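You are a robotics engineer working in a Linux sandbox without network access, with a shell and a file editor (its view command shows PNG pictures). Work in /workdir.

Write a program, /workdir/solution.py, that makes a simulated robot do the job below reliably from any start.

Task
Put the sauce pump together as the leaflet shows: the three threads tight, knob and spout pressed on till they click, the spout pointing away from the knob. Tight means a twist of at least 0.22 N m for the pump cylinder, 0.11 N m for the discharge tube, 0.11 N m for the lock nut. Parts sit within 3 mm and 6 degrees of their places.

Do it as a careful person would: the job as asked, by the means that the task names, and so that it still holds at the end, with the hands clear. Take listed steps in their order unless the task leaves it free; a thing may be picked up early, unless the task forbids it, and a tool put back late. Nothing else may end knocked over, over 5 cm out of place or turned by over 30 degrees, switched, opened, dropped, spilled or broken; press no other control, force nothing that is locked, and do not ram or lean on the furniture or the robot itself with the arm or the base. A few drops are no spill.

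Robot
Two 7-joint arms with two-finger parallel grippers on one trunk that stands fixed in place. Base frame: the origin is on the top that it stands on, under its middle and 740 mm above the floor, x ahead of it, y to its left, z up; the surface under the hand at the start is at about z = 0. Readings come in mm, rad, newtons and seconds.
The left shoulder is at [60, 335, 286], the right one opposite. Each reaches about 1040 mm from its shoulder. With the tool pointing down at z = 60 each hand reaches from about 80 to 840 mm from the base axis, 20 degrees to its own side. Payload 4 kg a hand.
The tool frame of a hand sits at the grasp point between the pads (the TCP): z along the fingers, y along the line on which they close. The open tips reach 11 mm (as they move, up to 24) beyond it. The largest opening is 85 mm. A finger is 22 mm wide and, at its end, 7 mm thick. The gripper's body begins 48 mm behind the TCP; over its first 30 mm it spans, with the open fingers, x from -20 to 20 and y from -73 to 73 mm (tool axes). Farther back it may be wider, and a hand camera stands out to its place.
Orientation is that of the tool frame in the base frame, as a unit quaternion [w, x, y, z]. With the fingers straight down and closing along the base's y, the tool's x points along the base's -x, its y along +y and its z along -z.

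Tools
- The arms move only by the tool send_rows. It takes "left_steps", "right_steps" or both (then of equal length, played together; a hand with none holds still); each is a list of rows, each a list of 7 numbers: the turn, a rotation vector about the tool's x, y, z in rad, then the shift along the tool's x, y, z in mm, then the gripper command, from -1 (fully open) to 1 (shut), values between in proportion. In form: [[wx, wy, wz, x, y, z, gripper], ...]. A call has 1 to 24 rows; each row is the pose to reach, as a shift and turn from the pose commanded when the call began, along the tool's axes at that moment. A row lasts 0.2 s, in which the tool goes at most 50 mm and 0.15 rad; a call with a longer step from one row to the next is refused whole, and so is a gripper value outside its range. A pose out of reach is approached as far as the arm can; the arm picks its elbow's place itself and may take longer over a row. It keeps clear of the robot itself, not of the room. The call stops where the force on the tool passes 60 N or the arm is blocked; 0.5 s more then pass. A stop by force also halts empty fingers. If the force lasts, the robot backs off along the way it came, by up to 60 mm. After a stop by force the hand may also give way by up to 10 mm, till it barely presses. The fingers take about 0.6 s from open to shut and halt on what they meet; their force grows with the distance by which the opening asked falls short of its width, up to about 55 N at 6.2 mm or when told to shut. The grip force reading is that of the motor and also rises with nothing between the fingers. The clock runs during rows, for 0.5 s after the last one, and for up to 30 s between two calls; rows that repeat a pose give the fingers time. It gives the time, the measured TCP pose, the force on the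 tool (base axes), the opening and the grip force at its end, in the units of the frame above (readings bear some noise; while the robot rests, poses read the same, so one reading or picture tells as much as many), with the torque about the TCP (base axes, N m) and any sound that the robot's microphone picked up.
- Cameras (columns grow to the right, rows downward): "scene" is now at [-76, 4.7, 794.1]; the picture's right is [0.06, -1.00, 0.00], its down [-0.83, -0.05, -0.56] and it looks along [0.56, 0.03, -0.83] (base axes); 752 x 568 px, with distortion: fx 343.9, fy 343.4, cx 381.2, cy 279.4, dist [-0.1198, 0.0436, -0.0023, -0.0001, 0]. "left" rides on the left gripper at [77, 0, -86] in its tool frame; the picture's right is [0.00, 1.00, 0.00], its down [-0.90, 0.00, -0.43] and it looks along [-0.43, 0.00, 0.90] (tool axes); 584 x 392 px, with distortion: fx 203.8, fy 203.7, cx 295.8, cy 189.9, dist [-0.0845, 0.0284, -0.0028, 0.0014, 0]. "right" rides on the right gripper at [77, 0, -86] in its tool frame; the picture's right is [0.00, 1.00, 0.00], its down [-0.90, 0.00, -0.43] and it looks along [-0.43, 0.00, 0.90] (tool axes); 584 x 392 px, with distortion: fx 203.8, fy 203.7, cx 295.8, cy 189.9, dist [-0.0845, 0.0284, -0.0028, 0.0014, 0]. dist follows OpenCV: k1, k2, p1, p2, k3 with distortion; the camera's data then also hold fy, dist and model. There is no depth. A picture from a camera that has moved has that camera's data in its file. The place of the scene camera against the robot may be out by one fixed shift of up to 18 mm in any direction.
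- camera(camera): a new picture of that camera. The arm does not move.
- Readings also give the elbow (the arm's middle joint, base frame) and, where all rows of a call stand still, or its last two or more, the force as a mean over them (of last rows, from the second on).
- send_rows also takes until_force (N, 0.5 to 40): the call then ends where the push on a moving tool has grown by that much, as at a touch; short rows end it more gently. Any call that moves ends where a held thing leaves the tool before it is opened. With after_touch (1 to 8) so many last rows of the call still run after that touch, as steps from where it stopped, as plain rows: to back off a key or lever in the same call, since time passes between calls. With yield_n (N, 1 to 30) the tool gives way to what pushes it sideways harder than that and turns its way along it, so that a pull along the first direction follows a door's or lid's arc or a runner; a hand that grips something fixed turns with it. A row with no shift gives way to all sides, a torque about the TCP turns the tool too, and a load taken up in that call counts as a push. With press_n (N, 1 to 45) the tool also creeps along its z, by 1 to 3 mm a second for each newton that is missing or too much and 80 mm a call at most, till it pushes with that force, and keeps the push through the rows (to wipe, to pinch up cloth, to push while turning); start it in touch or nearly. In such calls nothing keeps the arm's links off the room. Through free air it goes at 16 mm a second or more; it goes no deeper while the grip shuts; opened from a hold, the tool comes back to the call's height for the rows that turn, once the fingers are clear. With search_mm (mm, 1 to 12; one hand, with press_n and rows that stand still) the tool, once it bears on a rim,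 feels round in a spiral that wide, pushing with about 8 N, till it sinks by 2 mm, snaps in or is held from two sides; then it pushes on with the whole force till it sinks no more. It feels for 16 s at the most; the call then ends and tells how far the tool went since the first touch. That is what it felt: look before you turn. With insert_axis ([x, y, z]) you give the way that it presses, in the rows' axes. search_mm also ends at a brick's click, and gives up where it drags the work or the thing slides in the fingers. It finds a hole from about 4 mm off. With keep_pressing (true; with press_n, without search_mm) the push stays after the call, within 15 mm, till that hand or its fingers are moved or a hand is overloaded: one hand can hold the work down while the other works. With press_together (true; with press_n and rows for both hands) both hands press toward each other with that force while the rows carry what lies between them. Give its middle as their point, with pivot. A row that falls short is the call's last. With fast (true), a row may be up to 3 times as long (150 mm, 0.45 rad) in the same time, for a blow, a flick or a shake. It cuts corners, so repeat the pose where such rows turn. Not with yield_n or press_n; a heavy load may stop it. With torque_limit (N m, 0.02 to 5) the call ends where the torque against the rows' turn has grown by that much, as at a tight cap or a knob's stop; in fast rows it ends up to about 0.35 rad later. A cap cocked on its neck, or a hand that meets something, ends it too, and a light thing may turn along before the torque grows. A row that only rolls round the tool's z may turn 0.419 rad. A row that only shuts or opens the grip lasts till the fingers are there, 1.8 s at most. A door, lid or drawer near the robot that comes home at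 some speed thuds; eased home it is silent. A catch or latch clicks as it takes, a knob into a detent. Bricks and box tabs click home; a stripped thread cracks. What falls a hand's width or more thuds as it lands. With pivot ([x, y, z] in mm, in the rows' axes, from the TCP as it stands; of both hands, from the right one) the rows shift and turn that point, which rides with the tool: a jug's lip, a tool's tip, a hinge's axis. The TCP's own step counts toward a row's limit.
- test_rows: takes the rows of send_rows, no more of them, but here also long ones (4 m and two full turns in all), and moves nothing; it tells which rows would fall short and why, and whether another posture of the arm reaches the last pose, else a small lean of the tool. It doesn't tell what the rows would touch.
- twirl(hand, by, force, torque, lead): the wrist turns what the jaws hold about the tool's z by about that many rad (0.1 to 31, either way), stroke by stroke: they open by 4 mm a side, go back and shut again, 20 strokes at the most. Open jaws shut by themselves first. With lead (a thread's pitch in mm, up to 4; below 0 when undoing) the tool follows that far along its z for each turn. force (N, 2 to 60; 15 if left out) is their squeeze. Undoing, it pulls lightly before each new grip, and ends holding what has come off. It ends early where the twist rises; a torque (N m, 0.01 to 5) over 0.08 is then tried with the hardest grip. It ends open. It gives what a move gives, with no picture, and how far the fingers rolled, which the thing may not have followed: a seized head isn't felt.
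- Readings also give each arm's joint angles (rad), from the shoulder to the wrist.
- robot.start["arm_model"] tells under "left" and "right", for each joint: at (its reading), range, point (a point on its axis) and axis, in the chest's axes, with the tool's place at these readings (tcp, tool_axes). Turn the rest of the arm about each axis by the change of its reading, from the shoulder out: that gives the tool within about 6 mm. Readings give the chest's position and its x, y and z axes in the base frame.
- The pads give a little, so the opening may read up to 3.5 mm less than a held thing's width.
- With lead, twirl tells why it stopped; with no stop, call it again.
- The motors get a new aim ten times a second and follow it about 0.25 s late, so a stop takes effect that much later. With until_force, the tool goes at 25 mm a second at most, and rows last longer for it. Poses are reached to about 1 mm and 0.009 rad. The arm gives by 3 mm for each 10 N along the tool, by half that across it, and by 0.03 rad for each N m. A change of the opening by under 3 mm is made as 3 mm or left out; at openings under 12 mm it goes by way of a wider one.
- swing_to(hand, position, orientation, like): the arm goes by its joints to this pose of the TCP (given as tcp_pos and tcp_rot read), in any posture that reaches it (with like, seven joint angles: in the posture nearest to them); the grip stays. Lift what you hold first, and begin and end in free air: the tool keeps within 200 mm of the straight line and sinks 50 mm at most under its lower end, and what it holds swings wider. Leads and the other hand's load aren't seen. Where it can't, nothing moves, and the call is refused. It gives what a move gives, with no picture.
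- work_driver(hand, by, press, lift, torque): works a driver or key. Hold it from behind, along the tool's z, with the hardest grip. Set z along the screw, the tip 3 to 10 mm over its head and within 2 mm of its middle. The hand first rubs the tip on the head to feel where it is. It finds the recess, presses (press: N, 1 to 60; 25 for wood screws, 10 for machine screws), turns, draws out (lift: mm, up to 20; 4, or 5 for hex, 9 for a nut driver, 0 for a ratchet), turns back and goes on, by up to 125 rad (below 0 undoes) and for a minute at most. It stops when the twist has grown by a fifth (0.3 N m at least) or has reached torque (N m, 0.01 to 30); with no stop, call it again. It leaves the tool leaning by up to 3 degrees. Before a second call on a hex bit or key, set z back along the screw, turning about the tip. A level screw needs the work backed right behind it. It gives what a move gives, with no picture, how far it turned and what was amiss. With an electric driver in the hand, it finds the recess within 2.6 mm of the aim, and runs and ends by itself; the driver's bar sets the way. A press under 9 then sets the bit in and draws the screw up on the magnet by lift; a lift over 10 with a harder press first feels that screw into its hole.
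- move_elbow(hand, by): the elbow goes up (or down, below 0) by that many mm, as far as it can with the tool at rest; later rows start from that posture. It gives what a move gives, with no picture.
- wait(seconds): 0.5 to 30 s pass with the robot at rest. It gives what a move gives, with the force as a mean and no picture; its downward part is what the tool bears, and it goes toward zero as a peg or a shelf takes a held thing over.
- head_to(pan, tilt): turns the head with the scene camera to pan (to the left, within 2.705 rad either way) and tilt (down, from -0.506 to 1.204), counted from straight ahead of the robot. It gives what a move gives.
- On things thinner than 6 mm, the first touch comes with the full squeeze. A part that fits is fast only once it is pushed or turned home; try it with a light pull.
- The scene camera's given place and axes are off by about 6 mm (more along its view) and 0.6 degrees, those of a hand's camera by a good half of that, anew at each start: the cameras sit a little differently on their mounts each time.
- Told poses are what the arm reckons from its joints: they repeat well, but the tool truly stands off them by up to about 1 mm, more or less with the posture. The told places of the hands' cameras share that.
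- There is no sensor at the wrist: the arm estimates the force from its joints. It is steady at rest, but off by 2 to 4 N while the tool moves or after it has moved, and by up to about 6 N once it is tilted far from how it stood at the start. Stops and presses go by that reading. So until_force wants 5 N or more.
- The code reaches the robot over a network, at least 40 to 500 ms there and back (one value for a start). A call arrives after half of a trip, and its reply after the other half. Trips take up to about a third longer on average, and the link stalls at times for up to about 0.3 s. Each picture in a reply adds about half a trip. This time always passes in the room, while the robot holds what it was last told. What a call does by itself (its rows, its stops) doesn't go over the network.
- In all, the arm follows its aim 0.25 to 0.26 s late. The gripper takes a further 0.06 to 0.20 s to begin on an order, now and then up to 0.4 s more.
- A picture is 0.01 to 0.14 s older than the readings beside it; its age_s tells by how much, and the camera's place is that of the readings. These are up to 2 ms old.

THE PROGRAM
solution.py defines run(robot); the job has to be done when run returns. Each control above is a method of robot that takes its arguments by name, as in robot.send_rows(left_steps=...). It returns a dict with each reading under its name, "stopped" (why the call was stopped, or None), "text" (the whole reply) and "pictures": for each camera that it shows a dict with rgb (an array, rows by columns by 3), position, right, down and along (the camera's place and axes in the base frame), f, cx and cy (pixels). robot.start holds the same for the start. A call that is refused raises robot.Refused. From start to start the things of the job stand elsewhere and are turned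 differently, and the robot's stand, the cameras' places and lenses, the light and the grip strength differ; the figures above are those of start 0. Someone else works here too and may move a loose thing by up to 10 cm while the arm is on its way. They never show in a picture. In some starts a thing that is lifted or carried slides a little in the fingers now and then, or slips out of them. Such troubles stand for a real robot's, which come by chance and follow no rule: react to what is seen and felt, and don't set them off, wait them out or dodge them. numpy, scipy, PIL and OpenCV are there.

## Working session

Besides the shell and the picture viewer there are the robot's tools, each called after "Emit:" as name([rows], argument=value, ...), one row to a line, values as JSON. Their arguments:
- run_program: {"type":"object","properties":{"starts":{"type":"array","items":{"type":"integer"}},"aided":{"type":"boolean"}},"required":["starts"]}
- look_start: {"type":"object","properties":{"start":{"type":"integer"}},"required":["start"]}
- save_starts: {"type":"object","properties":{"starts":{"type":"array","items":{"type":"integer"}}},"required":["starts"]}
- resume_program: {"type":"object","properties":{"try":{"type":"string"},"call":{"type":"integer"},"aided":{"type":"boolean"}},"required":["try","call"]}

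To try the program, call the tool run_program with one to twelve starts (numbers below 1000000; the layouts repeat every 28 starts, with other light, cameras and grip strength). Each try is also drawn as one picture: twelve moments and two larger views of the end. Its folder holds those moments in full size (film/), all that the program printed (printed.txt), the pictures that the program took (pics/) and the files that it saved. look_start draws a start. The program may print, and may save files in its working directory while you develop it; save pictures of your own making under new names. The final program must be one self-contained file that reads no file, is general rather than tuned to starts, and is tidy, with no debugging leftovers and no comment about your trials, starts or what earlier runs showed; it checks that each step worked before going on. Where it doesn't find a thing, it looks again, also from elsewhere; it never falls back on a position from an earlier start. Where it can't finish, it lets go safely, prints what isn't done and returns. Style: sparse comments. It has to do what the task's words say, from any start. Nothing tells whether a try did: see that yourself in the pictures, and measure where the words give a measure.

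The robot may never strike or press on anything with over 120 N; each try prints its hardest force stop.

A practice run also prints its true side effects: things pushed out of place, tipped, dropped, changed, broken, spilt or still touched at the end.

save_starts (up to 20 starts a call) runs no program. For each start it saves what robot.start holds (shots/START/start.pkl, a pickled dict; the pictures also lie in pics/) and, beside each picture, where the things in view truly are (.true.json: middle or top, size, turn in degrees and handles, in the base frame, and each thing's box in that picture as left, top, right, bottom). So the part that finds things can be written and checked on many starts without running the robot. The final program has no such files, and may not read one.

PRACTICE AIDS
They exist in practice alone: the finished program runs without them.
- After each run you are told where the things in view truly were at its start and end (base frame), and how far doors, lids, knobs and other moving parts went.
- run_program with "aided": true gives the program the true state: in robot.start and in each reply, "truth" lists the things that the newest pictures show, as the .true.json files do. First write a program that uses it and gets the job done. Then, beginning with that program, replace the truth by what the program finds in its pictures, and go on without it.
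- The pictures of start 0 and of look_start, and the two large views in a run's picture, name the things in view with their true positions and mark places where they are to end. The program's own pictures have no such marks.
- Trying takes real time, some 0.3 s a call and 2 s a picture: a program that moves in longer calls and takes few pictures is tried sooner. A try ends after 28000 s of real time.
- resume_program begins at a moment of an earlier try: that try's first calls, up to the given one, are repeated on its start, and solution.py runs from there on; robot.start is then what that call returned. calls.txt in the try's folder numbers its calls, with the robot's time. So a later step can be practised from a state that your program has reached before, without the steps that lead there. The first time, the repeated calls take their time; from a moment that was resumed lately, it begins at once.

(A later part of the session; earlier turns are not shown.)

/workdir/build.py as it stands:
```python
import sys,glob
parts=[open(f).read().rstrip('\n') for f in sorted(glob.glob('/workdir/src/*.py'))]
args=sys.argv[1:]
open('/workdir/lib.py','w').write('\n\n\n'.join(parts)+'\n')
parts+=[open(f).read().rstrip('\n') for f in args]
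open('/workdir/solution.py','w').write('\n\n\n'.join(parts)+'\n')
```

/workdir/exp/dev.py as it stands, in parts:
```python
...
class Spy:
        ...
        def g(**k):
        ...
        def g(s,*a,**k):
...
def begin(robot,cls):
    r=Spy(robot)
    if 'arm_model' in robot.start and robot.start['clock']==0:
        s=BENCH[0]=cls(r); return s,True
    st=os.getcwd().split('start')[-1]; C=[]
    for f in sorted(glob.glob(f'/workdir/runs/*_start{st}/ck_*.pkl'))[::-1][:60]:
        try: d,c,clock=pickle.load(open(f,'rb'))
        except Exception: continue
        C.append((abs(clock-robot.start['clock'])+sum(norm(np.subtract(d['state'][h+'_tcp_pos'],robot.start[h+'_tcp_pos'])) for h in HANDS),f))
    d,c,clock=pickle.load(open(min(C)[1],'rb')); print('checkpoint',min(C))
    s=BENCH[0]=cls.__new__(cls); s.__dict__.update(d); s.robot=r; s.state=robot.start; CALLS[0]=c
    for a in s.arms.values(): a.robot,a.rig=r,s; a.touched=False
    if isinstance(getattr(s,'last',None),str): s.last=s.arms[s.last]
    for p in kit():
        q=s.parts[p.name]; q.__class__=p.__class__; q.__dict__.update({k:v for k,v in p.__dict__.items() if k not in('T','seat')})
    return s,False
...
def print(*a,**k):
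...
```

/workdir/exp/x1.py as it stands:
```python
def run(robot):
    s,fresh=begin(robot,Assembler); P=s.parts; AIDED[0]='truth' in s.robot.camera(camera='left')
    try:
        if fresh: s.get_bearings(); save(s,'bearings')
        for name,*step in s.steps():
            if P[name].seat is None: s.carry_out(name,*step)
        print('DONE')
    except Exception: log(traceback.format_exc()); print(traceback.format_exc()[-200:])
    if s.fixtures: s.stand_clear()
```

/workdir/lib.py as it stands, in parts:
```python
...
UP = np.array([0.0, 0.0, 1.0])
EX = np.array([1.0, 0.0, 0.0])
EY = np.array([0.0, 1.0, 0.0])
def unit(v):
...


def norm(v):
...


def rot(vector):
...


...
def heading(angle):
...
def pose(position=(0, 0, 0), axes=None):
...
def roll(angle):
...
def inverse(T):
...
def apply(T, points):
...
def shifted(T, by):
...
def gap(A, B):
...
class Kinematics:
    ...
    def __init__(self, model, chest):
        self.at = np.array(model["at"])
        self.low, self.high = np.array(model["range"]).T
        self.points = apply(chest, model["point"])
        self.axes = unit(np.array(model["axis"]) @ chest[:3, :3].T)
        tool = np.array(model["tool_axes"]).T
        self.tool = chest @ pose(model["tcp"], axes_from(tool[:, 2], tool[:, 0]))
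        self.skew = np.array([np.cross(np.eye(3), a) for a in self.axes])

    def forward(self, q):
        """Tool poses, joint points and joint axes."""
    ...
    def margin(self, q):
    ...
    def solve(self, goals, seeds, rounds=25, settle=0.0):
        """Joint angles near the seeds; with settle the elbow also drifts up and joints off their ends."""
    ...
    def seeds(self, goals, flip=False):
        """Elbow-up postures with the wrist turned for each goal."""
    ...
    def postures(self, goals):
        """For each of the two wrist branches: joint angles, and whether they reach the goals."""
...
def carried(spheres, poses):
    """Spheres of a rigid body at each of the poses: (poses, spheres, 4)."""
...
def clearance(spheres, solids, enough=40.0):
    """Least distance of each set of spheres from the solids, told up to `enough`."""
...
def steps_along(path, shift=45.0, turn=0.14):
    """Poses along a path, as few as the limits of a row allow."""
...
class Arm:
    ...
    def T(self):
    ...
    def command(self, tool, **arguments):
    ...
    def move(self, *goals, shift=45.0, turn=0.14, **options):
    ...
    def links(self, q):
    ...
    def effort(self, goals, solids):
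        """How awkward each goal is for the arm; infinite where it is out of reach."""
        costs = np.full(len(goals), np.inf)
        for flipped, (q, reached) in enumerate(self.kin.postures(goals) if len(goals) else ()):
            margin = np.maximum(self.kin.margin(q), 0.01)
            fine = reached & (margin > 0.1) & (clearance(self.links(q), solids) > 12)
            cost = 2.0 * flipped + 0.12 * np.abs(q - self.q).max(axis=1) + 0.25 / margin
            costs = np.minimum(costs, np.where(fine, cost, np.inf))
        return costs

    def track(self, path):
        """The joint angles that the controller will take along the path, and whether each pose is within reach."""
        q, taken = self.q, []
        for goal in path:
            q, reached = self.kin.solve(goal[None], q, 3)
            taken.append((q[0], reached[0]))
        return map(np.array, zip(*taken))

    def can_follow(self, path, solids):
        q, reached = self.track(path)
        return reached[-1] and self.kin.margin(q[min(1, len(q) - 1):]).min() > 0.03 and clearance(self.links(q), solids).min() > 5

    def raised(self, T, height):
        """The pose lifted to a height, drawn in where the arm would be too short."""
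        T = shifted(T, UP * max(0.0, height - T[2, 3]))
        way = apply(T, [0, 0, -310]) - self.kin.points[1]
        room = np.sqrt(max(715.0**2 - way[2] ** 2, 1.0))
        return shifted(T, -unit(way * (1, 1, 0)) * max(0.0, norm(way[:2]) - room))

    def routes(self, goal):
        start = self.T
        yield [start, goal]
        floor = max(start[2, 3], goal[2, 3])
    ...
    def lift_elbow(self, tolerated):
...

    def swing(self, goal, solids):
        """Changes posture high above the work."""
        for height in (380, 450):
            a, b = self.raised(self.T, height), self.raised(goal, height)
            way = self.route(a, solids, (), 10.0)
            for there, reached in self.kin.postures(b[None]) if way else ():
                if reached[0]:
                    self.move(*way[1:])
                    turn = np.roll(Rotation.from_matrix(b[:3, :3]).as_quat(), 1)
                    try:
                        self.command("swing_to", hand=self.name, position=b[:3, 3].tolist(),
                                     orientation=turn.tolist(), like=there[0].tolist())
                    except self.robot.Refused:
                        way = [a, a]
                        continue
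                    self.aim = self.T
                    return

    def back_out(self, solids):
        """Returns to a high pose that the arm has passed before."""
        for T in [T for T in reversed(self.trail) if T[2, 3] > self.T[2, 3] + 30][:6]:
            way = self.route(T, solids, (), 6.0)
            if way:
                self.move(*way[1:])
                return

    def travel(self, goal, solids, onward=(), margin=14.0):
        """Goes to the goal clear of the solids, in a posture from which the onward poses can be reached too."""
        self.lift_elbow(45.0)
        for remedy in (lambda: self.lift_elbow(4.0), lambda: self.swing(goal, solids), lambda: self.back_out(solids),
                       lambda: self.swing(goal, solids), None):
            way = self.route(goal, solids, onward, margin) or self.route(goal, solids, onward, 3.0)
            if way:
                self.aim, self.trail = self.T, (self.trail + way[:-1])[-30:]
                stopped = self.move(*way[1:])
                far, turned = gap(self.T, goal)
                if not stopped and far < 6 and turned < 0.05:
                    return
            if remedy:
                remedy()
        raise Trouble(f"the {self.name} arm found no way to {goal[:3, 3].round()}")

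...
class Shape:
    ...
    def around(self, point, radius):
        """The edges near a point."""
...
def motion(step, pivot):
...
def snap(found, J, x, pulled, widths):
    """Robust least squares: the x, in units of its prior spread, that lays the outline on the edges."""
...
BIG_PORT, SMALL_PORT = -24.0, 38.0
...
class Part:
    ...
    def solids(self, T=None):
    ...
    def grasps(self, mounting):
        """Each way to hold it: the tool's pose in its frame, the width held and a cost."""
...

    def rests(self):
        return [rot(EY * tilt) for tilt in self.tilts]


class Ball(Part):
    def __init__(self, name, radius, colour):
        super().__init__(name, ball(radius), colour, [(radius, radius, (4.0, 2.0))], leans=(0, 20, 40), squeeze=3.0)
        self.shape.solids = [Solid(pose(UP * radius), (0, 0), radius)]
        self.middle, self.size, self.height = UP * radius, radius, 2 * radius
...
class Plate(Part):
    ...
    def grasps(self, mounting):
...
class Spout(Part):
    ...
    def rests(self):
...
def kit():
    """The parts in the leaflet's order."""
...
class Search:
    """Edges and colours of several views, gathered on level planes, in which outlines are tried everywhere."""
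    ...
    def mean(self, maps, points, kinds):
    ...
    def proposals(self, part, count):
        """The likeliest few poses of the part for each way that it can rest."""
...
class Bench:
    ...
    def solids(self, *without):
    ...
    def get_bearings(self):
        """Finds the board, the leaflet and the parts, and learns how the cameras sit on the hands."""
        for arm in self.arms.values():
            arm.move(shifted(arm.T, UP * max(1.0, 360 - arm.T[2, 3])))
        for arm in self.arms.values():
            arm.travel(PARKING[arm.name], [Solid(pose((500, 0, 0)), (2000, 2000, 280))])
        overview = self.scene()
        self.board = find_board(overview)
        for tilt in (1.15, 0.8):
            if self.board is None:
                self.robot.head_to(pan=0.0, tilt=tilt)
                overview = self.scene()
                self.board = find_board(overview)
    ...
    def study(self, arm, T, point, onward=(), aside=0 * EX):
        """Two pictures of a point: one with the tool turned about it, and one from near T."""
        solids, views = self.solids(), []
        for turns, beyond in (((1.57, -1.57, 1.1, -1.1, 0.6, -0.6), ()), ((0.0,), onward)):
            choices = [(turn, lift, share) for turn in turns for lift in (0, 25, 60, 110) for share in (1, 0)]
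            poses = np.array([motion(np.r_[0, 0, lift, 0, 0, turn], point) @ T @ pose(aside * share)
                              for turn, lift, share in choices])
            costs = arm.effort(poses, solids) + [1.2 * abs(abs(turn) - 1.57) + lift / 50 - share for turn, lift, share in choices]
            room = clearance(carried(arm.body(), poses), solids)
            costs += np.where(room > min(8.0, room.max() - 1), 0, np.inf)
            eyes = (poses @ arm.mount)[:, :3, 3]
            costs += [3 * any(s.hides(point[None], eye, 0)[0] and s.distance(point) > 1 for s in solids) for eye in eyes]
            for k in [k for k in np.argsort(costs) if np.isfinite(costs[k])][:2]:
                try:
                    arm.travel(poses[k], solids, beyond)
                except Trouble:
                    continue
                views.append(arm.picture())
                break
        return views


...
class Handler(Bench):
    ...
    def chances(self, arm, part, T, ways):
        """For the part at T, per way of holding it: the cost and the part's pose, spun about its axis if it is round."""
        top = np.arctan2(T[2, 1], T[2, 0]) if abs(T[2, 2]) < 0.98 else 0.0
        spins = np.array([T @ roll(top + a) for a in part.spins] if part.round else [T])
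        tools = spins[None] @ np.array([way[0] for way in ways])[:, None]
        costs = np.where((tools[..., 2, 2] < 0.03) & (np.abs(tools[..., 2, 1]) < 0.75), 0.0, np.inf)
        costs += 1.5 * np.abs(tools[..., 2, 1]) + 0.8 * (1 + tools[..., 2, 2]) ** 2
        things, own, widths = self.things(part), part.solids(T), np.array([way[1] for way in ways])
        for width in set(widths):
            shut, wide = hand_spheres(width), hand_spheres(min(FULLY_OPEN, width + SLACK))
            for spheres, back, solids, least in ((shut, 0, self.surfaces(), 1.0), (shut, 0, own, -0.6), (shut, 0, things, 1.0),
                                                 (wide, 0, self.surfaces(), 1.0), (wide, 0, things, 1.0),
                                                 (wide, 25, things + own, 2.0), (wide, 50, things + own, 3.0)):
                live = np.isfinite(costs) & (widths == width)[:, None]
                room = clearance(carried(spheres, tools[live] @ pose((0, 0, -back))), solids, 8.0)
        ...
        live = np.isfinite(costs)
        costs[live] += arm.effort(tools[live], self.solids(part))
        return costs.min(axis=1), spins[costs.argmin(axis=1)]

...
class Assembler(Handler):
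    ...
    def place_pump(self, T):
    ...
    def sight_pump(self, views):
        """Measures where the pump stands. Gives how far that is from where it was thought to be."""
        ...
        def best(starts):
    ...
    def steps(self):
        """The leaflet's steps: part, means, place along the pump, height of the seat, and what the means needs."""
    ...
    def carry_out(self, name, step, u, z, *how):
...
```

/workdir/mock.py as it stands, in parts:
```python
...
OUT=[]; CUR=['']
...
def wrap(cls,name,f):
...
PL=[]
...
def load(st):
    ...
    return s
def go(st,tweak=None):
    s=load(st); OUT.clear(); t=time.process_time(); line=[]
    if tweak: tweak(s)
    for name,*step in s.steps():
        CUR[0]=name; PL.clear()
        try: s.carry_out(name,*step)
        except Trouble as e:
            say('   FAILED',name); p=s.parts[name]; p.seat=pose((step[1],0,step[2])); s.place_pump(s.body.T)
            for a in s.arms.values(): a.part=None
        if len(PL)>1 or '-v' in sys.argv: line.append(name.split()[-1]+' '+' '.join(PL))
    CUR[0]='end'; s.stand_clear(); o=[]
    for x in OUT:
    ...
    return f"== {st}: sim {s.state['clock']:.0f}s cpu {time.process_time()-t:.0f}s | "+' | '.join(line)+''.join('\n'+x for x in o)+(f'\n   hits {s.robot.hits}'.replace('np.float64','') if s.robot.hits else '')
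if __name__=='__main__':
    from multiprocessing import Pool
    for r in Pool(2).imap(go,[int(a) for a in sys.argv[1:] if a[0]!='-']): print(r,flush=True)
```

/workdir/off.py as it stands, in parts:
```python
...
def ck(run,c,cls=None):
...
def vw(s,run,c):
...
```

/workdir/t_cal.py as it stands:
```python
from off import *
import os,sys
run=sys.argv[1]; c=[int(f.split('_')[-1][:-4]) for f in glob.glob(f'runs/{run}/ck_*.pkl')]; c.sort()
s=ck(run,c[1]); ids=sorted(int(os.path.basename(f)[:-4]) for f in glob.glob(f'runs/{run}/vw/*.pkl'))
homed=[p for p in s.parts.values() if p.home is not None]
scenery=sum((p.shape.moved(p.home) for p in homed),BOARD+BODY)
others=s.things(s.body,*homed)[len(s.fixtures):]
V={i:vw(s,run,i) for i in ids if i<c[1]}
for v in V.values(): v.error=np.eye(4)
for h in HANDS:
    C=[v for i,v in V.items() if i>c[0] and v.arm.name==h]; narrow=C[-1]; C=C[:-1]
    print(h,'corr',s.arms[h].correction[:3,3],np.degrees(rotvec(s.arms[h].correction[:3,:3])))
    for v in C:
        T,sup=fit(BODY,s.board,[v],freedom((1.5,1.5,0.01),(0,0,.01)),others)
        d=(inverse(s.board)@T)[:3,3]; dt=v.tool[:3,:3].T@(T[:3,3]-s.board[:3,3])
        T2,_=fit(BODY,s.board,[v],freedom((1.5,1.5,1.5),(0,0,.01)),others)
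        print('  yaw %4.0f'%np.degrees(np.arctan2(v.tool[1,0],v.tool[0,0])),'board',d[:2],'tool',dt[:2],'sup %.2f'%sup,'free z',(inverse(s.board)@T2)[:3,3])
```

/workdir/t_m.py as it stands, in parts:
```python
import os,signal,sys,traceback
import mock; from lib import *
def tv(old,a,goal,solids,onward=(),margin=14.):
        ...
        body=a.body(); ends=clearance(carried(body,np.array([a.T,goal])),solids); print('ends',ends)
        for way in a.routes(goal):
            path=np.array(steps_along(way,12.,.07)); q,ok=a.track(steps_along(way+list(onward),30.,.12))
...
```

```bash
cd /workdir; export OMP_NUM_THREADS=1 OPENBLAS_NUM_THREADS=1; sed -i 's/^import mock; from lib import \*/import mock; from lib import *; from builtins import print/' t_m.py; timeout -s KILL 100 python3 -u t_m.py 2 1 > m.txt 2>&1; cut -c1-300 m.txt
```

```text
FAIL ['guide bush'] right at [ 518.6 -135.1   72.5] [ 0.2  0.9  0.   1.4 -0.4  1.2 -0.7] goal [548.  -63.3 276.3] [ 0.4  0.  -0.9] [-0.9 -0.  -0.4]
   [ True] [[0.7 0.4 0.  1.6 0.3 0.8 2.3]] [0.7] [40.]
   [ True] [[ 0.4  0.4 -0.3  1.6 -2.6 -0.9 -1. ]] [0.5] [40.]
ends [ 2.5 26.4]
    2 clr -7.2 False 0.85 margin 0.00 6 links 40
    4 clr -6.5 False 0.83 margin 0.00 6 links 39
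    6 clr 2.5 False 0.77 margin 0.00 6 links 24
    16 clr -6.5 True 1.0 margin 0.32 5 links 40
    16 clr -6.5 True 1.0 margin 0.32 5 links 40
    4 clr -6.5 True 0.77 margin 0.00 6 links 33
    6 clr 2.5 True 0.78 margin 0.00 6 links 10
    16 clr -6.5 True 1.0 margin 0.05 5 links 40
    16 clr -6.5 True 1.0 margin 0.05 5 links 40
```

```bash
cd /workdir; export OMP_NUM_THREADS=1 OPENBLAS_NUM_THREADS=1; cat > ed.py <<'E'
def sub(f,a,b):
    f=f if '/' in f else [x for x in __import__('glob').glob('/workdir/src/'+f+'_*.py')][0]
    s=open(f).read(); assert s.count(a)==1,(f,a,s.count(a)); open(f,'w').write(s.replace(a,b))
def between(f,a,z,b):
    f=f if '/' in f else [x for x in __import__('glob').glob('/workdir/src/'+f+'_*.py')][0]
    s=open(f).read(); i=s.index(a); j=s.index(z,i+1) if z else len(s); open(f,'w').write(s[:i]+b+s[j:])
E
python3 - <<'E'
from ed import *
between('d','    def routes(self','    def lift_elbow','''    def ways_up(self, T, height):
        """Ways from a pose up to a height: straight, or first back along the tool or aside."""
        yield [T, self.raised(T, height)]
        for out in [T @ pose((0, 0, -70))] + [shifted(T, 40 * heading(a) + 10 * UP) for a in np.arange(6) * np.pi / 3]:
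            yield [T, out, self.raised(out, height)]

    def routes(self, goal, clear):
        yield [self.T, goal]
        floor = max(self.T[2, 3], goal[2, 3])
        for height in [floor + 40] + [h for h in (190, 250, 320, 400) if h > floor + 60]:
            up, down = (next(filter(clear, self.ways_up(T, height)), None) for T in (self.T, goal))
            if up and down:
                yield up + down[::-1]
                here = self.kin.solve(up[-1][None], self.q)[0][0]
                for there, reached in self.kin.postures(down[-1][None]):
                    if reached[0]:
                        yield [*up, *self.kin.forward(np.linspace(here, there[0], 14)[1:-1])[0], *down[::-1]]

    def route(self, goal, solids, onward, margin):
        body, ends = self.body(), np.array([self.T, goal])
        room = clearance(carried(body, ends), solids)

        def clear(way):
            path = np.array(steps_along(way, 12.0, 0.07))
            to_end = np.linalg.norm(path[:, None, :3, 3] - ends[:, :3, 3], axis=2)
            return (clearance(carried(body, path), solids) >= np.minimum(margin, (room - 1.5 + 0.1 * to_end).min(axis=1))).all()

        return next((way for way in self.routes(goal, clear)
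                     if clear(way) and self.can_follow(steps_along(way + list(onward), 30.0, 0.12), solids)), None)

''')
E
sed -i 's/for way in a.routes(goal):/for way in a.routes(goal,lambda w:True):/' t_m.py; python3 build.py; timeout -s KILL 100 python3 -u t_m.py 2 1 > m.txt 2>&1; cut -c1-300 m.txt
```

```text
== 2: sim 1162s cpu 48s | cylinder r89>0p75 r0>Fp0 | tube r93>0p75 r0>Fp0 | spout r102>102p101!12s r102>Fp40
   views 1 spout take
```

```bash
cd /workdir; export OMP_NUM_THREADS=1 OPENBLAS_NUM_THREADS=1; python3 - <<'E'
from ed import *
sub('./mock.py',"""    for name,*step in s.steps():
        CUR[0]=name; PL.clear()
        try: s.carry_out(name,*step)
        except Trouble as e:""","""    def alarm(*a): raise TimeoutError
    import signal; signal.signal(signal.SIGALRM,alarm)
    for name,*step in s.steps():
        CUR[0]=name; PL.clear(); signal.alarm(70)
        try: s.carry_out(name,*step)
        except (Trouble,TimeoutError) as e:""")
sub('./mock.py',"    CUR[0]='end';","    signal.alarm(0); CUR[0]='end';")
E
timeout 570 python3 mock.py 0 5 34 7 8 9 10 11
```

```text
== 0: sim 1474s cpu 116s | ball l0>0p0 l0>Fp0 | cylinder l90>0p90 l0>Fp0 | tube r93>0p75 r0>Fp0 | spout r106>102p101!12s l102>Fp50
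   PRINT cylinder: the cylinder did not come tight
   views 1 spout take
   views 1 spout hover
   views 0 spout inspect
   PRINT spout: the left arm found no way to [300. 450. 350.]
   FAILED spout
   PRINT the left arm found no way to [300. 450. 350.]
   hits {('spout', 'travel', 'short'): 46, ('spout', 'travel', 'link'): (-104.3), ('spout', 'insert', 'short'): 30, ('spout', 'insert', 'link'): (-43.1), ('spout', 'feel_in', 'short'): 26, ('spout', 'feel_in', 'link'): (-45.3), ('spout', 'press_on', 'short'): 23, ('spout', 'press_on', 'link'): (-44.6), ('spout', 'let_go', 'short'): 22, ('spout', 'let_go', 'link'): (-43.3)}
== 5: sim 1212s cpu 126s | cylinder r90>90p90!10s r90>0p60 r0>Fp0 | tube r92>0p75 r0>Fp0 | plunger r0>Fp0 r0>Fp0 l0>Fp0 | spring l91>90p90 l90>0p75 r0>Fp0 | spout r98>102p101!12s l102>Fp50
   views 0 plunger take
   PRINT plunger: the right hand can't get at the plunger
   views 1 spout take
   views 1 spout hover
   views 0 spout inspect
   PRINT spout: the left arm found no way to [300. 450. 350.]
   FAILED spout
   PRINT the left arm found no way to [300. 450. 350.]
   hits {('spout', 'travel', 'short'): 46, ('spout', 'travel', 'link'): (-89.2), ('spout', 'insert', 'short'): 30, ('spout', 'insert', 'link'): (-57.6), ('spout', 'feel_in', 'short'): 26, ('spout', 'feel_in', 'link'): (-59.2), ('spout', 'press_on', 'short'): 23, ('spout', 'press_on', 'link'): (-61.7), ('spout', 'let_go', 'short'): 22, ('spout', 'let_go', 'link'): (-59.7)}
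== 34: sim 1226s cpu 54s | cylinder r73>0p30 r0>Fp0 | tube l93>0p75 l0>Fp0 | spring r66>0p60 r0>Fp0 | knob r0>0p15 r0>Fp0 | spout r100>102p101!10s l102>Fp50
== 7: sim 1154s cpu 36s | cylinder l73>0p30 l0>Fp0 | tube l93>0p60 l0>Fp0 | spring r2>Fp0 l0>Fp0
   swing spring right
   PRINT spring: the right arm found no way to [640. 104. 110.]
   hits {('spring', 'travel', 'short'): 10}
== 8: sim 1097s cpu 148s | cylinder l89>0p45 l0>Fp0 | tube l83>0p75 l0>Fp0 | knob r180>70p120!38s r70>0p45 | spout l101>Fp50 l101>Fp50 l101>Fp40 l101>Fp50 l101>Fp40 l101>Fp50
   PRINT knob: the right arm found no way to [ 545. -152.   74.]
   PRINT knob: the right arm found no way to [ 587. -101.   74.]
   FAILED knob
   PRINT spout: the right arm found no way to [ 420. -520.  380.]
   FAILED spout
   PRINT the right arm found no way to [ 420. -520.  380.]
   hits {('knob', 'travel', 'link'): (-26.7)}
== 9: sim 1243s cpu 51s | ball l0>0p0 l0>Fp0 | cylinder r89>0p60 r0>Fp0 | tube r93>0p75 r0>Fp0 | plunger r94>0p75 r94>0p75 r94>0p90 r0>Fp0 | nut r0>0p15 r0>Fp0
   views 1 plunger take
   PRINT plunger: the right arm found no way to [ 714. -403.   70.]
== 10: sim 1204s cpu 106s | ball l0>0p15 l0>Fp0 | cylinder l90>0p75 l0>Fp0 | tube l93>0p75 l0>Fp0 | knob l179>70p135!32s r70>0p45 r0>Fp0
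   PRINT spring: no hand can take the spring
   FAILED spring
   views 1 spout take
   hits {('first collar', 'let_go', 'link'): (-2.8)}
== 11: sim 1154s cpu 36s | cylinder l91>0p60 l0>Fp0 | tube l93>0p75 l0>Fp0
```

```bash
cd /workdir; export OMP_NUM_THREADS=1 OPENBLAS_NUM_THREADS=1; python3 - <<'E'
from ed import *
sub('./mock.py',"""        CUR[0]=name; PL.clear(); signal.alarm(70)
""","""        CUR[0]=name; PL.clear(); signal.alarm(70)
        if only:
            if name!=only: continue
        else: snap(s,f'mk/{st}_{name.split()[-1] if "collar" not in name and "ball" not in name else name.split()[0]}.pkl')
""")
sub('./mock.py',"""def go(st,tweak=None):
    s=load(st);""","""def snap(s,f):
    r=s.robot; pickle.dump(s,open(f,'wb'))
def go(st,tweak=None,only=None):
    s=pickle.load(open(f'mk/{st}_{only.split()[-1] if "collar" not in only and "ball" not in only else only.split()[0]}.pkl','rb')) if only else load(st)
    for p in kit(): s.parts[p.name].__dict__.update({k:v for k,v in p.__dict__.items() if k not in('T','seat')})
   """)
sub('./mock.py',"if __name__=='__main__':\n    from multiprocessing import Pool\n    for r in Pool(2).imap(go,","if __name__=='__main__':\n    from multiprocessing import Pool\n    for r in Pool(2).imap(go,")
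s=open('mock.py').read(); i=s.index("if __name__=='__main__'"); open('mock.py','w').write(s[:i])
open('mk.py','w').write("import mock,sys\nfrom multiprocessing import Pool\nfor r in Pool(2).imap(mock.go,[int(a) for a in sys.argv[1:] if a[0]!='-']): print(r,flush=True)\n")
open('t_m.py','w').write('''import os,sys
import mock; from lib import *; from builtins import print
def tv(old,a,goal,solids,onward=(),margin=14.):
    q0=a.q
    try:
        old(a,goal,solids,onward,margin)
        if '-q' in sys.argv: print(a.name,'->',goal[:3,3],'z',goal[:3,2],'q',a.q)
    except Trouble as e:
        print('FAIL',mock.CUR,a.name,'at',a.T[:3,3],q0,a.q,'goal',goal[:3,3],goal[:3,2],goal[:3,0])
        for q,ok in a.kin.postures(np.array([goal,*onward])): print('  ',ok,q[0],a.kin.margin(q).round(2),clearance(a.links(q),solids))
        body=a.body(); print('ends',clearance(carried(body,np.array([a.T,goal])),solids),'onward',clearance(carried(body,np.array([goal,*onward])),solids))
        for way in list(a.routes(goal,lambda w:True))[:7]:
            path=np.array(steps_along(way,12.,.07)); q,ok=a.track(steps_along(way+list(onward),30.,.12))
            print('   ',len(way),'clr %.1f'%clearance(carried(body,path),solids).min(),ok[-1],ok.mean().round(2),'margin %.2f'%a.kin.margin(q).min(),np.minimum(q-a.kin.low,a.kin.high-q).min(0).argmin(),'links %.0f'%clearance(a.links(q),solids).min(),'jump %.2f'%np.abs(np.diff(q,axis=0)).max(initial=0))
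        os._exit(0)
mock.wrap(Arm,'travel',tv)
print(mock.go(int(sys.argv[1]),only=sys.argv[2]))
''')
E
mkdir -p mk; timeout 570 python3 mk.py 5 8 7 9 10 0 >/dev/null; python3 -u t_m.py 5 spout -q | tail -22; python3 -c "
import pickle,mock
s=pickle.load(open('mk/5_spout.pkl','rb')); k=s.arms['left'].kin; print(k.low,k.high,k.points)"
```

```text
right -> [284.5 195.8  89.9] z [-0.   0.1 -1. ] q [ 1.4  0.8  0.5  1.4 -0.5  1.  -0.5]
right -> [274.  180.4  89.9] z [-0.1 -0.  -1. ] q [ 1.2  0.8  0.1  1.4 -0.2  1.   0.9]
right -> [273.7 180.3  84.9] z [-0.1 -0.  -1. ] q [ 1.2  0.8  0.1  1.4 -0.2  1.   0.9]
right -> [592.4 -71.8  69.4] z [ 0. -0. -1.] q [ 0.9  1.   0.9  1.3 -0.8  1.2  0.1]
right -> [ 420. -520.  380.] z [-0. -0. -1.] q [ 0.2  0.3  1.   1.4 -0.3  1.6 -2.4]
left -> [618.4 -48.4  68. ] z [-0.  -0.8 -0.6] q [-0.2  1.3 -0.9  1.3 -0.1  0.6  1.6]
left -> [618.4 -52.4  64.9] z [-0.  -0.8 -0.6] q [ 0.2  1.1 -0.1  1.4 -1.2  0.9  2.2]
left -> [483.3  65.4 202. ] z [ 0.5 -0.5 -0.6] q [ 0.4  0.3  0.   2.4 -2.4  0.5 -0.4]
FAIL ['spout'] left at [440.3  42.3 236.7] [ 0.4  0.3  0.   2.4 -2.4  0.5 -0.4] [ 1.4  2.   2.9  1.6 -1.3  2.  -3.1] goal [409.8  43.7 202. ] [ 0.5  0.5 -0.6] [-0.5 -0.5 -0.8]
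   [ True  True] [1.2 0.7 0.  1.7 0.8 1.3 0.8] [0.7 0.7] [40. 40.]
   [ True  True] [ 1.2  0.7  0.   1.7 -2.3 -1.3 -2.4] [0.7 0.7] [40. 40.]
ends [36.2 33.4] onward [33.4  3.1]
    2 clr 33.4 False 0.0 margin 0.00 5 links -59 jump 0.08
    4 clr 33.4 False 0.09 margin 0.00 5 links -61 jump 0.09
    16 clr 33.4 True 0.86 margin 0.00 5 links -61 jump 0.12
    16 clr -13.2 False 0.38 margin 0.00 5 links -62 jump 0.20
    4 clr 33.4 False 0.21 margin 0.00 5 links -61 jump 0.09
    16 clr 33.4 True 0.88 margin 0.00 5 links -59 jump 0.12
    16 clr 15.3 False 0.39 margin 0.00 5 links -62 jump 0.21
[-3.1 -2.2 -3.1  0.  -3.1 -2.  -3.1] [3.1 2.2 3.1 2.5 3.1 2.  3.1] [[ 59.9 330.  157.6]
 [ 57.7 334.9 285.9]
 [151.7 385.3 467.3]
 [245.6 424.9 651.5]
 [406.8 297.4 616.2]
 [490.  234.8 596.8]
 [489.9 234.7 429.3]]
```

```bash
cd /workdir; export OMP_NUM_THREADS=1 OPENBLAS_NUM_THREADS=1; python3 - <<'E'
from ed import *
between('d','    def can_follow','    def raised','''    def can_follow(self, path, solids):
        """Whether the arm gets along the path, clear of its joints' ends, of a straight wrist and of the solids."""
        q, reached = self.track(path)
        return (reached.all() and self.kin.margin(q).min() > min(0.08, self.kin.margin(self.q) - 0.01)
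                and np.abs(q[:, 5]).min() > min(0.22, abs(self.q[5]) - 0.05)
                and clearance(self.links(q), solids).min() > min(8.0, clearance(self.links(self.q[None]), solids)[0] - 2))

''')
sub('d','''            fine = reached & (margin > 0.1) & (clearance(self.links(q), solids) > 12)
            cost = 2.0 * flipped + 0.12 * np.abs(q - self.q).max(axis=1) + 0.25 / margin''','''            bend = np.abs(q[:, 5]) + 1e-3
            fine = reached & (margin > 0.12) & (bend > 0.3) & (clearance(self.links(q), solids) > 15)
            cost = 2.0 * flipped + 0.12 * np.abs(q - self.q).max(axis=1) + 0.25 / margin + 0.25 / bend**2''')
E
python3 build.py; for a in "5 spout" "7 spring" "8 knob" "9 plunger" "0 spout"; do echo "### $a"; timeout 100 python3 -u t_m.py $a | tail -11 | cut -c1-220; done
```

```text
### 5 spout
FAIL ['spout'] left at [618.4   6.7 111.1] [ 0.3  1.1 -0.1  1.3 -1.2  0.9  2.2] [ 0.1  1.  -0.   1.4 -1.1  1.   2.2] goal [403.5  12.3 202. ] [ 0.1  0.8 -0.6] [-0.1 -0.6 -0.8]
   [ True] [1.2 0.9 0.2 1.1 0.4 1.8 0.7] [0.2] [40.]
   [ True] [ 1.1  0.9  0.   1.1 -2.6 -1.8 -2.5] [0.2] [40.]
ends [35.2 30.9] onward [30.9]
    2 clr -9.4 True 1.0 margin 0.30 5 links 40 jump 0.13
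    4 clr 1.3 True 1.0 margin 0.23 5 links 40 jump 0.11
    16 clr -11.6 True 1.0 margin 0.23 5 links 40 jump 0.08
    16 clr -10.8 False 0.96 margin 0.00 4 links 40 jump 0.12
    4 clr 29.9 True 1.0 margin 0.03 5 links 40 jump 0.11
    16 clr -10.3 True 1.0 margin 0.04 5 links 40 jump 0.08
    4 clr 29.9 True 0.81 margin 0.00 5 links 40 jump 0.12
### 7 spring
FAIL ['spring'] right at [634.6  99.8 102.9] [ 0.7  1.2  0.1  0.3 -0.1  1.5 -0.2] [ 0.6  1.4  0.   0.  -0.   1.7 -0.2] goal [639.7 103.8 110.1] [ 0.  0. -1.] [0.9 0.4 0. ]
   [False  True  True] [ 0.6  1.4  0.1  0.  -0.1  1.7 -0.2] [0.  0.2 0.1] [ 1.8 11.1  8.9]
   [False  True  True] [ 0.6  1.4  0.6  0.   2.6 -1.8  3. ] [0.  0.  0.1] [ 4.  10.2  9.4]
ends [17.9 25.4] onward [25.4  6.  11.4]
    2 clr 25.4 True 1.0 margin 0.11 3 links 9 jump 0.11
    4 clr 25.4 True 1.0 margin 0.11 3 links 9 jump 0.24
    16 clr 25.4 True 1.0 margin 0.11 3 links 9 jump 0.24
    4 clr 25.4 True 1.0 margin 0.10 3 links 9 jump 0.20
    16 clr 25.4 True 1.0 margin 0.10 3 links 9 jump 0.20
    4 clr 25.4 True 1.0 margin 0.11 3 links 9 jump 0.16
    16 clr 25.4 True 1.0 margin 0.11 3 links 9 jump 0.16
### 8 knob
FAIL ['knob'] right at [274.4 224.6 380. ] [ 0.6  1.3 -0.6  0.8 -0.4  1.5  2. ] [ 0.9  0.2  0.   1.9 -1.4  0.6  1.8] goal [274.4 224.6  49.1] [ 0.   0.9 -0.5] [0.  0.5 0.9]
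   [ True  True  True] [ 1.3  1.   0.5  2.1 -2.4  1.3  2.8] [0.3 0.3 0.3] [40. 40. 40.]
   [ True  True  True] [ 0.9  1.   0.   2.1  0.7 -1.  -0. ] [0.4 0.5 0.5] [40. 40. 40.]
ends [40.  19.5] onward [19.5  4.3 25.3]
    2 clr 19.5 True 1.0 margin 0.02 6 links 40 jump 0.19
    4 clr 19.5 True 1.0 margin 0.01 6 links 40 jump 0.18
    16 clr 19.5 True 1.0 margin 0.01 6 links 40 jump 0.18
    16 clr 19.5 True 1.0 margin 0.39 3 links 14 jump 0.47
### 9 plunger
== 9: sim 606s cpu 2s | plunger r94>0p90 r0>Fp0
### 0 spout
== 0: sim 1505s cpu 16s | spout l106>102p101!12s l102>Fp50
   views 1 spout take
```

```bash
cd /workdir; export OMP_NUM_THREADS=1 OPENBLAS_NUM_THREADS=1; python3 - <<'E'
from ed import *
sub('d','''    def track(self, path):
        """The joint angles that the controller will take along the path, and whether each pose is within reach."""
        q, taken = self.q, []
''','''    def track(self, path, q=None):
        """The joint angles that the controller will take along the path, and whether each pose is within reach."""
        q, taken = self.q if q is None else q, []
''')
sub('d','''    def routes(self, goal, clear):''','''    def arrivals(self, way):
        """Postures at the way's end from which the arm can go back along it to a good posture at its start."""
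        ends = [self.track(steps_along(way, 30.0, 0.12), q[0]) for q, reached in self.kin.postures(way[0][None]) if reached[0]]
        return [q[-1] for q, reached in ends if reached.all()]

    def routes(self, goal, clear):''')
sub('d','''                for there, reached in self.kin.postures(down[-1][None]):
                    if reached[0]:
                        yield [*up, *self.kin.forward(np.linspace(here, there[0], 14)[1:-1])[0], *down[::-1]]
''','''                for there in self.arrivals(down):
                    yield [*up, *self.kin.forward(np.linspace(here, there, 14)[1:-1])[0], *down[::-1]]
''')
between('d','    def swing(self','    def back_out','''    def swing(self, goal, solids, branch):
        """Changes posture high above the work."""
        for height in (340, 420):
            a, b = self.raised(self.T, height), self.raised(goal, height)
            way, postures = self.route(a, solids, (), 10.0), self.arrivals([goal, b])[branch:]
            if way and postures:
                self.move(*way[1:])
                turn = np.roll(Rotation.from_matrix(b[:3, :3]).as_quat(), 1)
                try:
                    self.command("swing_to", hand=self.name, position=b[:3, 3].tolist(), orientation=turn.tolist(),
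                                 like=postures[0].tolist())
                except self.robot.Refused:
                    continue
                self.aim = self.T
                return

''')
between('d','    def travel(self','            way = self.route(goal','''    def travel(self, goal, solids, onward=(), insist=True):
        """Goes to the goal clear of the solids, in a posture from which the onward poses can be reached too."""
        self.lift_elbow(45.0)
        remedies = [lambda: self.lift_elbow(4.0), lambda: self.swing(goal, solids, 0), lambda: self.back_out(solids),
                    lambda: self.swing(goal, solids, 1)]
        for remedy in remedies * insist + [None]:
''')
sub('d','self.route(goal, solids, onward, margin) or','self.route(goal, solids, onward, 14.0) or')
sub('d','''        for height in (340, 420):''','''        for height in (380, 450):''')
sub('i','''            for k in [k for k in np.argsort(costs) if np.isfinite(costs[k])][:2]:
                try:
                    arm.travel(poses[k], solids, beyond)
''','''            best = [k for k in np.argsort(costs) if np.isfinite(costs[k])]
            for k, insist in [(k, False) for k in best[:3]] + [(k, True) for k in best[:len(turns) == 1]]:
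                try:
                    arm.travel(poses[k], solids, beyond, insist)
''')
sub('j','''        costs[live] += arm.effort(tools[live], self.solids(part))
''','''        costs[live] += np.maximum(*(arm.effort(tools[live] @ pose((0, 0, -back)), self.solids(part)) for back in (0, 50)))
''')
s=open('t_m.py').read().replace('margin=14.','insist=True').replace('onward,margin)','onward,insist)').replace("    except Trouble as e:\n","    except Trouble as e:\n        if not insist: raise\n"); open('t_m.py','w').write(s)
E
python3 build.py; for a in "5 spout" "7 spring" "8 knob" "10 spring"; do echo "### $a"; timeout 100 python3 -u t_m.py $a | tail -11 | cut -c1-220; done; cat > t_g.py <<'E'
import sys,pickle,mock; from lib import *; from builtins import print
s=pickle.load(open(f'mk/{sys.argv[1]}_{sys.argv[2].split()[-1]}.pkl','rb')); p=s.parts[sys.argv[2]]; B=inverse(s.board); print((B@p.T).round(2),apply(B,p.centre),p.centre)
for a in s.arms.values():
    W=p.grasps(False); eff=a.effort; c,_=s.chances(a,p,p.T,W); a.effort=lambda T,so:np.zeros(len(T)); c2,S=s.chances(a,p,p.T,W)
    print(a.name,np.isfinite(c).sum(),np.isfinite(c2).sum(),len(c),sorted({round(np.degrees(np.arccos(-w[0][2,2]))) for w,k in zip(W,c) if np.isfinite(k)}),sorted({round(np.degrees(np.arccos(-w[0][2,2]))) for w,k in zip(W,c2) if np.isfinite(k)}))
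E
python3 t_g.py 10 spring
```

```text
### 5 spout
== 5: sim 1252s cpu 20s | spout r98>102p101!16s l102>Fp50
   views 1 spout take
### 7 spring
FAIL ['spring'] right at [634.5  98.8 102.2] [ 0.7  1.2  0.1  0.3 -0.1  1.5 -0.2] [ 0.6  1.4  0.1  0.  -0.1  1.8 -0.2] goal [639.7 103.8 110.1] [ 0.  0. -1.] [0.9 0.4 0. ]
   [False  True  True] [ 0.6  1.4  0.1  0.  -0.1  1.7 -0.2] [0.  0.2 0.1] [ 1.8 11.1  8.9]
   [False  True  True] [ 0.6  1.4  0.6  0.   2.6 -1.8  3. ] [0.  0.  0.1] [ 4.  10.2  9.4]
ends [17.  25.4] onward [25.4  6.  11.4]
    2 clr 25.4 True 1.0 margin 0.11 3 links 9 jump 0.11
    4 clr 25.4 True 1.0 margin 0.11 3 links 10 jump 0.24
    4 clr 25.4 True 1.0 margin 0.11 3 links 10 jump 0.20
    4 clr 25.4 True 1.0 margin 0.11 3 links 10 jump 0.16
    4 clr 25.4 True 1.0 margin 0.11 3 links 10 jump 0.15
    4 clr 25.4 True 1.0 margin 0.11 3 links 10 jump 0.16
### 8 knob
FAIL ['knob'] left at [383.3 147.7 107.5] [ 0.3  1.1 -0.   1.1 -0.2  1.7 -0.2] [ 0.3  1.  -0.   1.3 -0.2  1.7 -0.3] goal [300. 450. 350.] [-0. -0. -1.] [-1.  0.  0.]
   [ True] [-0.6 -0.1 -0.1  1.8 -0.   1.4 -2.7] [0.4] [40.]
   [False] [-0.1 -0.1  0.3  1.8 -3.1 -1.4  0.4] [0.] [40.]
ends [40. 40.] onward [40.]
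    2 clr 40.0 False 0.89 margin 0.00 6 links 40 jump 0.23
    4 clr 40.0 False 0.41 margin 0.00 5 links 40 jump 0.21
    16 clr 40.0 True 0.79 margin 0.00 5 links 40 jump 0.11
### 10 spring
== 10: sim 955s cpu 40s | 
   PRINT spring: no hand can take the spring
   FAILED spring
   hits {('first collar', 'let_go', 'link'): (-2.8)}
[[   0.     1.    -0.  -256.5]
 [   0.1   -0.    -1.  -190.7]
 [  -1.     0.    -0.1   11.8]
 [   0.     0.     0.     1. ]] [-257.  -215.6   10.3] [818.1 -39.7  10.1]
left 0 34 156 [] [60, 75, 90, 105, 120]
right 4 34 156 [120] [60, 75, 90, 105, 120]
```

```bash
cd /workdir; export OMP_NUM_THREADS=1 OPENBLAS_NUM_THREADS=1; python3 - <<'E'
from ed import *
sub('b','''        self.low, self.high = np.array(model["range"]).T
''','''        self.low, self.high = np.array(model["range"]).T
        self.low[3] = 0.2  # a straight elbow is kept out of all plans
''')
between('d','    def raised(self','    def ways_up','''    def raised(self, T, height):
        """The pose lifted to a height, drawn in where the arm would be too short or the wrist too bent."""
        if height <= T[2, 3]:
            return T
        inward = unit((self.kin.points[1] - T[:3, 3]) * (1, 1, 0))
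        poses = np.array([shifted(T, UP * (height - T[2, 3]) + back * inward) for back in range(0, 301, 20)])
        q = self.kin.seeds(poses)
        return poses[np.argmax((q[:, 3] > 0.6) & (np.abs(q[:, 5]) < 1.82))]

''')
sub('d','''        floor = max(self.T[2, 3], goal[2, 3])
        for height in [floor + 40] + [h for h in (190, 250, 320, 400) if h > floor + 60]:
''','''        floor = min(self.T[2, 3], goal[2, 3])
        for height in [floor + 40] + [h for h in (130, 190, 250, 320, 400) if h > floor + 60]:
''')
sub('d','''        yield [T, self.raised(T, height)]
''','''        yield [T, self.raised(T, height)]
''')
sub('g','''    def rests(self):
        return [rot(EY * tilt) for tilt in self.tilts]
''','''    def rests(self):
        return [rot(EY * tilt) for tilt in self.tilts]

    def same_poses(self, T):
        """The pose, and the one end over end if the part is the same both ways."""
        plain = self.round and len(self.shape.solids) == 1 and self.home is None and abs(T[2, 2]) < 0.9
        return [T, T @ pose(UP * self.height, rot(EX * np.pi))][:1 + (plain and not isinstance(self, Ball))]
''')
sub('j','''        for arm in self.arms.values():
            first, starts = self.chances(arm, part, part.T, ways)
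''','''        for arm, now in [(arm, T) for arm in self.arms.values() for T in part.same_poses(part.T)]:
            first, starts = self.chances(arm, part, now, ways)
''')
sub('./mock.py',"    for p in kit(): s.parts[p.name].__dict__.update({k:v for k,v in p.__dict__.items() if k not in('T','seat')})\n    OUT","    for p in kit(): s.parts[p.name].__dict__.update({k:v for k,v in p.__dict__.items() if k not in('T','seat')})\n    for a in s.arms.values(): a.kin.low[3]=0.2\n    OUT")
sub('exp/dev.py',"a.robot,a.rig=r,s; a.touched=False","a.robot,a.rig=r,s; a.touched=False; a.kin.low[3]=0.2")
E
python3 build.py; timeout 575 python3 mk.py 0 1 2 3 4 5 34 7 8 9 10 11
```

```text
== 0: sim 1172s cpu 60s | ball l0>0p0 l0>Fp0 | cylinder l90>0p90 l0>Fp0 | tube r93>0p75 r0>Fp0 | spout l106>102p101!15s l102>Fp50
   views 1 spout take
== 1: sim 1182s cpu 51s | ball r0>0p30 r0>Fp0 | cylinder r90>0p60 r0>Fp0 | tube r82>0p45 r0>Fp0 | spring l89>0p75 l0>Fp0
== 2: sim 1158s cpu 57s | cylinder r89>0p75 r0>Fp0 | tube r93>0p60 r0>Fp0 | spout r102>102p101!15s l102>Fp50
== 3: sim 1189s cpu 66s | cylinder l89>0p45 l0>Fp0 | tube r100>0p45 r0>Fp0 | plunger r0>0p30 r0>Fp0 | spout r90>102p101!14s l102>Fp50
   swing cylinder left
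== 4: sim 1200s cpu 65s | cylinder l89>0p45 l0>Fp0 | tube r82>0p60 r0>Fp0 | plunger r0>0p15 r0>Fp0 | bush l64>0p45 l0>Fp25 | spout r95>102p101!16s l102>Fp50
== 5: sim 1204s cpu 94s | cylinder r90>90p90!13s l90>0p60 l0>Fp0 | tube r92>0p75 r0>Fp0 | spring r89>90p105!19s r90>0p75 r0>Fp0 | spout r98>102p101!16s l102>Fp50
   views 1 spout take
== 34: sim 1248s cpu 66s | cylinder r73>0p60 r0>Fp0 | tube l93>0p75 l0>Fp0 | spring l114>0p75 r0>Fp0 | knob r0>0p30 r0>Fp0 | spout r100>102p70!14s l102>Fp40
== 7: sim 1124s cpu 49s | ball l0>0p15 l0>Fp0 | cylinder l73>0p30 l0>Fp0 | tube l93>0p60 l0>Fp0
   views 1 spout take
== 8: sim 1189s cpu 98s | cylinder l89>0p45 l0>Fp0 | tube l83>0p75 l0>Fp0 | knob l180>70p120!46s r70>0p30 r0>Fp0
== 9: sim 1275s cpu 71s | ball l0>0p15 l0>Fp0 | cylinder r89>0p75 r0>Fp0 | tube l93>0p75 l0>Fp0 | plunger r94>0p90 r0>Fp0 | nut r0>0p15 r0>Fp0 | spout r101>102p101!15s l102>Fp50
   swing discharge tube right
== 10: sim 1417s cpu 84s | ball l0>0p15 l0>Fp0 | cylinder r90>0p60 r0>Fp0 | tube l93>0p60 l0>Fp0 | spring r87>0p60 r0>Fp0 | knob l179>70p135!36s r70>0p30 r0>Fp0
== 11: sim 1114s cpu 46s | ball r0>0p15 r0>Fp0 | cylinder l91>0p60 r0>Fp0 | tube r93>0p75 r0>Fp0
```

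```bash
cd /workdir; export OMP_NUM_THREADS=1 OPENBLAS_NUM_THREADS=1; python3 build.py exp/dev.py exp/x1.py; cat > t_p.py <<'E'
from off import *
import time,os
for run,c,near in (('046_start7',48,95),('046_start7',465,549),('046_start3',581,596),('046_start7',660,659)):
    s=ck(run,c); K=sorted(int(f[:-4]) for f in os.listdir(f'runs/{run}/vw')); K=[k for k in K if k<=near][-2:]
    V=[vw(s,run,k) for k in K]; T0=s.body.T; out=[]
    for d,turn in (((0,0,0),0),((15,0,0),0),((40,30,0),0),((-70,60,0),.3),((0,-90,0),-.5)):
        s.place_pump(shifted(T0,d)@roll(turn)); t=time.time(); r=s.sight_pump(V); g=gap(s.body.T,T0); out.append('sup %.2f err %.1f %.0fdeg %.1fs'%(s.support,g[0],np.degrees(g[1]),time.time()-t))
    print(run,K,' | '.join(out))
E
python3 t_p.py
```

```text
046_start7 [78, 80] sup 0.54 err 0.7 0deg 0.2s | sup 0.38 err 0.7 3deg 0.2s | sup 0.54 err 0.7 0deg 0.7s | sup 0.54 err 0.7 0deg 0.7s | sup 0.54 err 0.7 0deg 0.7s
046_start7 [547, 549] sup 0.63 err 0.3 0deg 0.3s | sup 0.59 err 0.5 1deg 0.3s | sup 0.63 err 0.3 0deg 0.9s | sup 0.63 err 0.3 0deg 0.9s | sup 0.63 err 0.3 0deg 0.9s
046_start3 [594, 596] sup 0.61 err 0.2 0deg 0.4s | sup 0.40 err 4.6 10deg 0.4s | sup 0.62 err 0.2 0deg 1.1s | sup 0.37 err 4.2 6deg 1.1s | sup 0.62 err 0.2 0deg 1.0s
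046_start7 [657, 659] sup 0.58 err 0.2 0deg 0.4s | sup 0.40 err 2.8 7deg 0.3s | sup 0.45 err 1.3 4deg 1.0s | sup 0.58 err 0.2 0deg 1.0s | sup 0.50 err 0.6 2deg 1.0s
```

```bash
cd /workdir; export OMP_NUM_THREADS=1 OPENBLAS_NUM_THREADS=1; python3 - <<'E'
from ed import *
between('k',"        T, self.support = best([before] + [before @ motion","        self.place_pump(T)\n        return gap","""        def around(T):
            return [T] + [T @ motion(np.r_[0, 0, 0, 0, 0, turn], u * EX) for turn in (-0.1, -0.25, 0.12) for u in (BIG_PORT, SMALL_PORT)]

        T, self.support = best(around(before))
        if self.support < 0.48:
            middle = apply(inverse(self.board), before[:3, 3])[:2]
            finds = Search(views, self.board, self.fixtures + clutter, middle - 130, middle + 130).proposals(self.body, 3)
            far, support = best([T] + [F @ roll(turn) for F in finds for turn in (0, np.pi)])
            far, support = best(around(far))
            if support > max(self.support + 0.08, 0.35):
                T, self.support = far, support
""")
E
python3 build.py exp/dev.py exp/x1.py; python3 t_p.py
```

```text
046_start7 [78, 80] sup 0.54 err 0.7 0deg 0.1s | sup 0.54 err 0.7 0deg 0.8s | sup 0.54 err 0.7 0deg 0.8s | sup 0.54 err 0.7 0deg 0.8s | sup 0.54 err 0.7 0deg 0.8s
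046_start7 [547, 549] sup 0.63 err 0.3 0deg 0.2s | sup 0.59 err 0.5 1deg 0.2s | sup 0.63 err 0.3 0deg 1.0s | sup 0.63 err 0.3 0deg 1.0s | sup 0.63 err 0.3 0deg 1.0s
046_start3 [594, 596] sup 0.61 err 0.2 0deg 0.3s | sup 0.61 err 0.2 0deg 1.2s | sup 0.61 err 0.2 0deg 1.3s | sup 0.62 err 0.2 0deg 1.3s | sup 0.61 err 0.2 0deg 1.2s
046_start7 [657, 659] sup 0.58 err 0.2 0deg 0.3s | sup 0.58 err 0.2 0deg 1.2s | sup 0.58 err 0.2 0deg 1.1s | sup 0.58 err 0.2 0deg 1.2s | sup 0.58 err 0.2 0deg 1.2s
```

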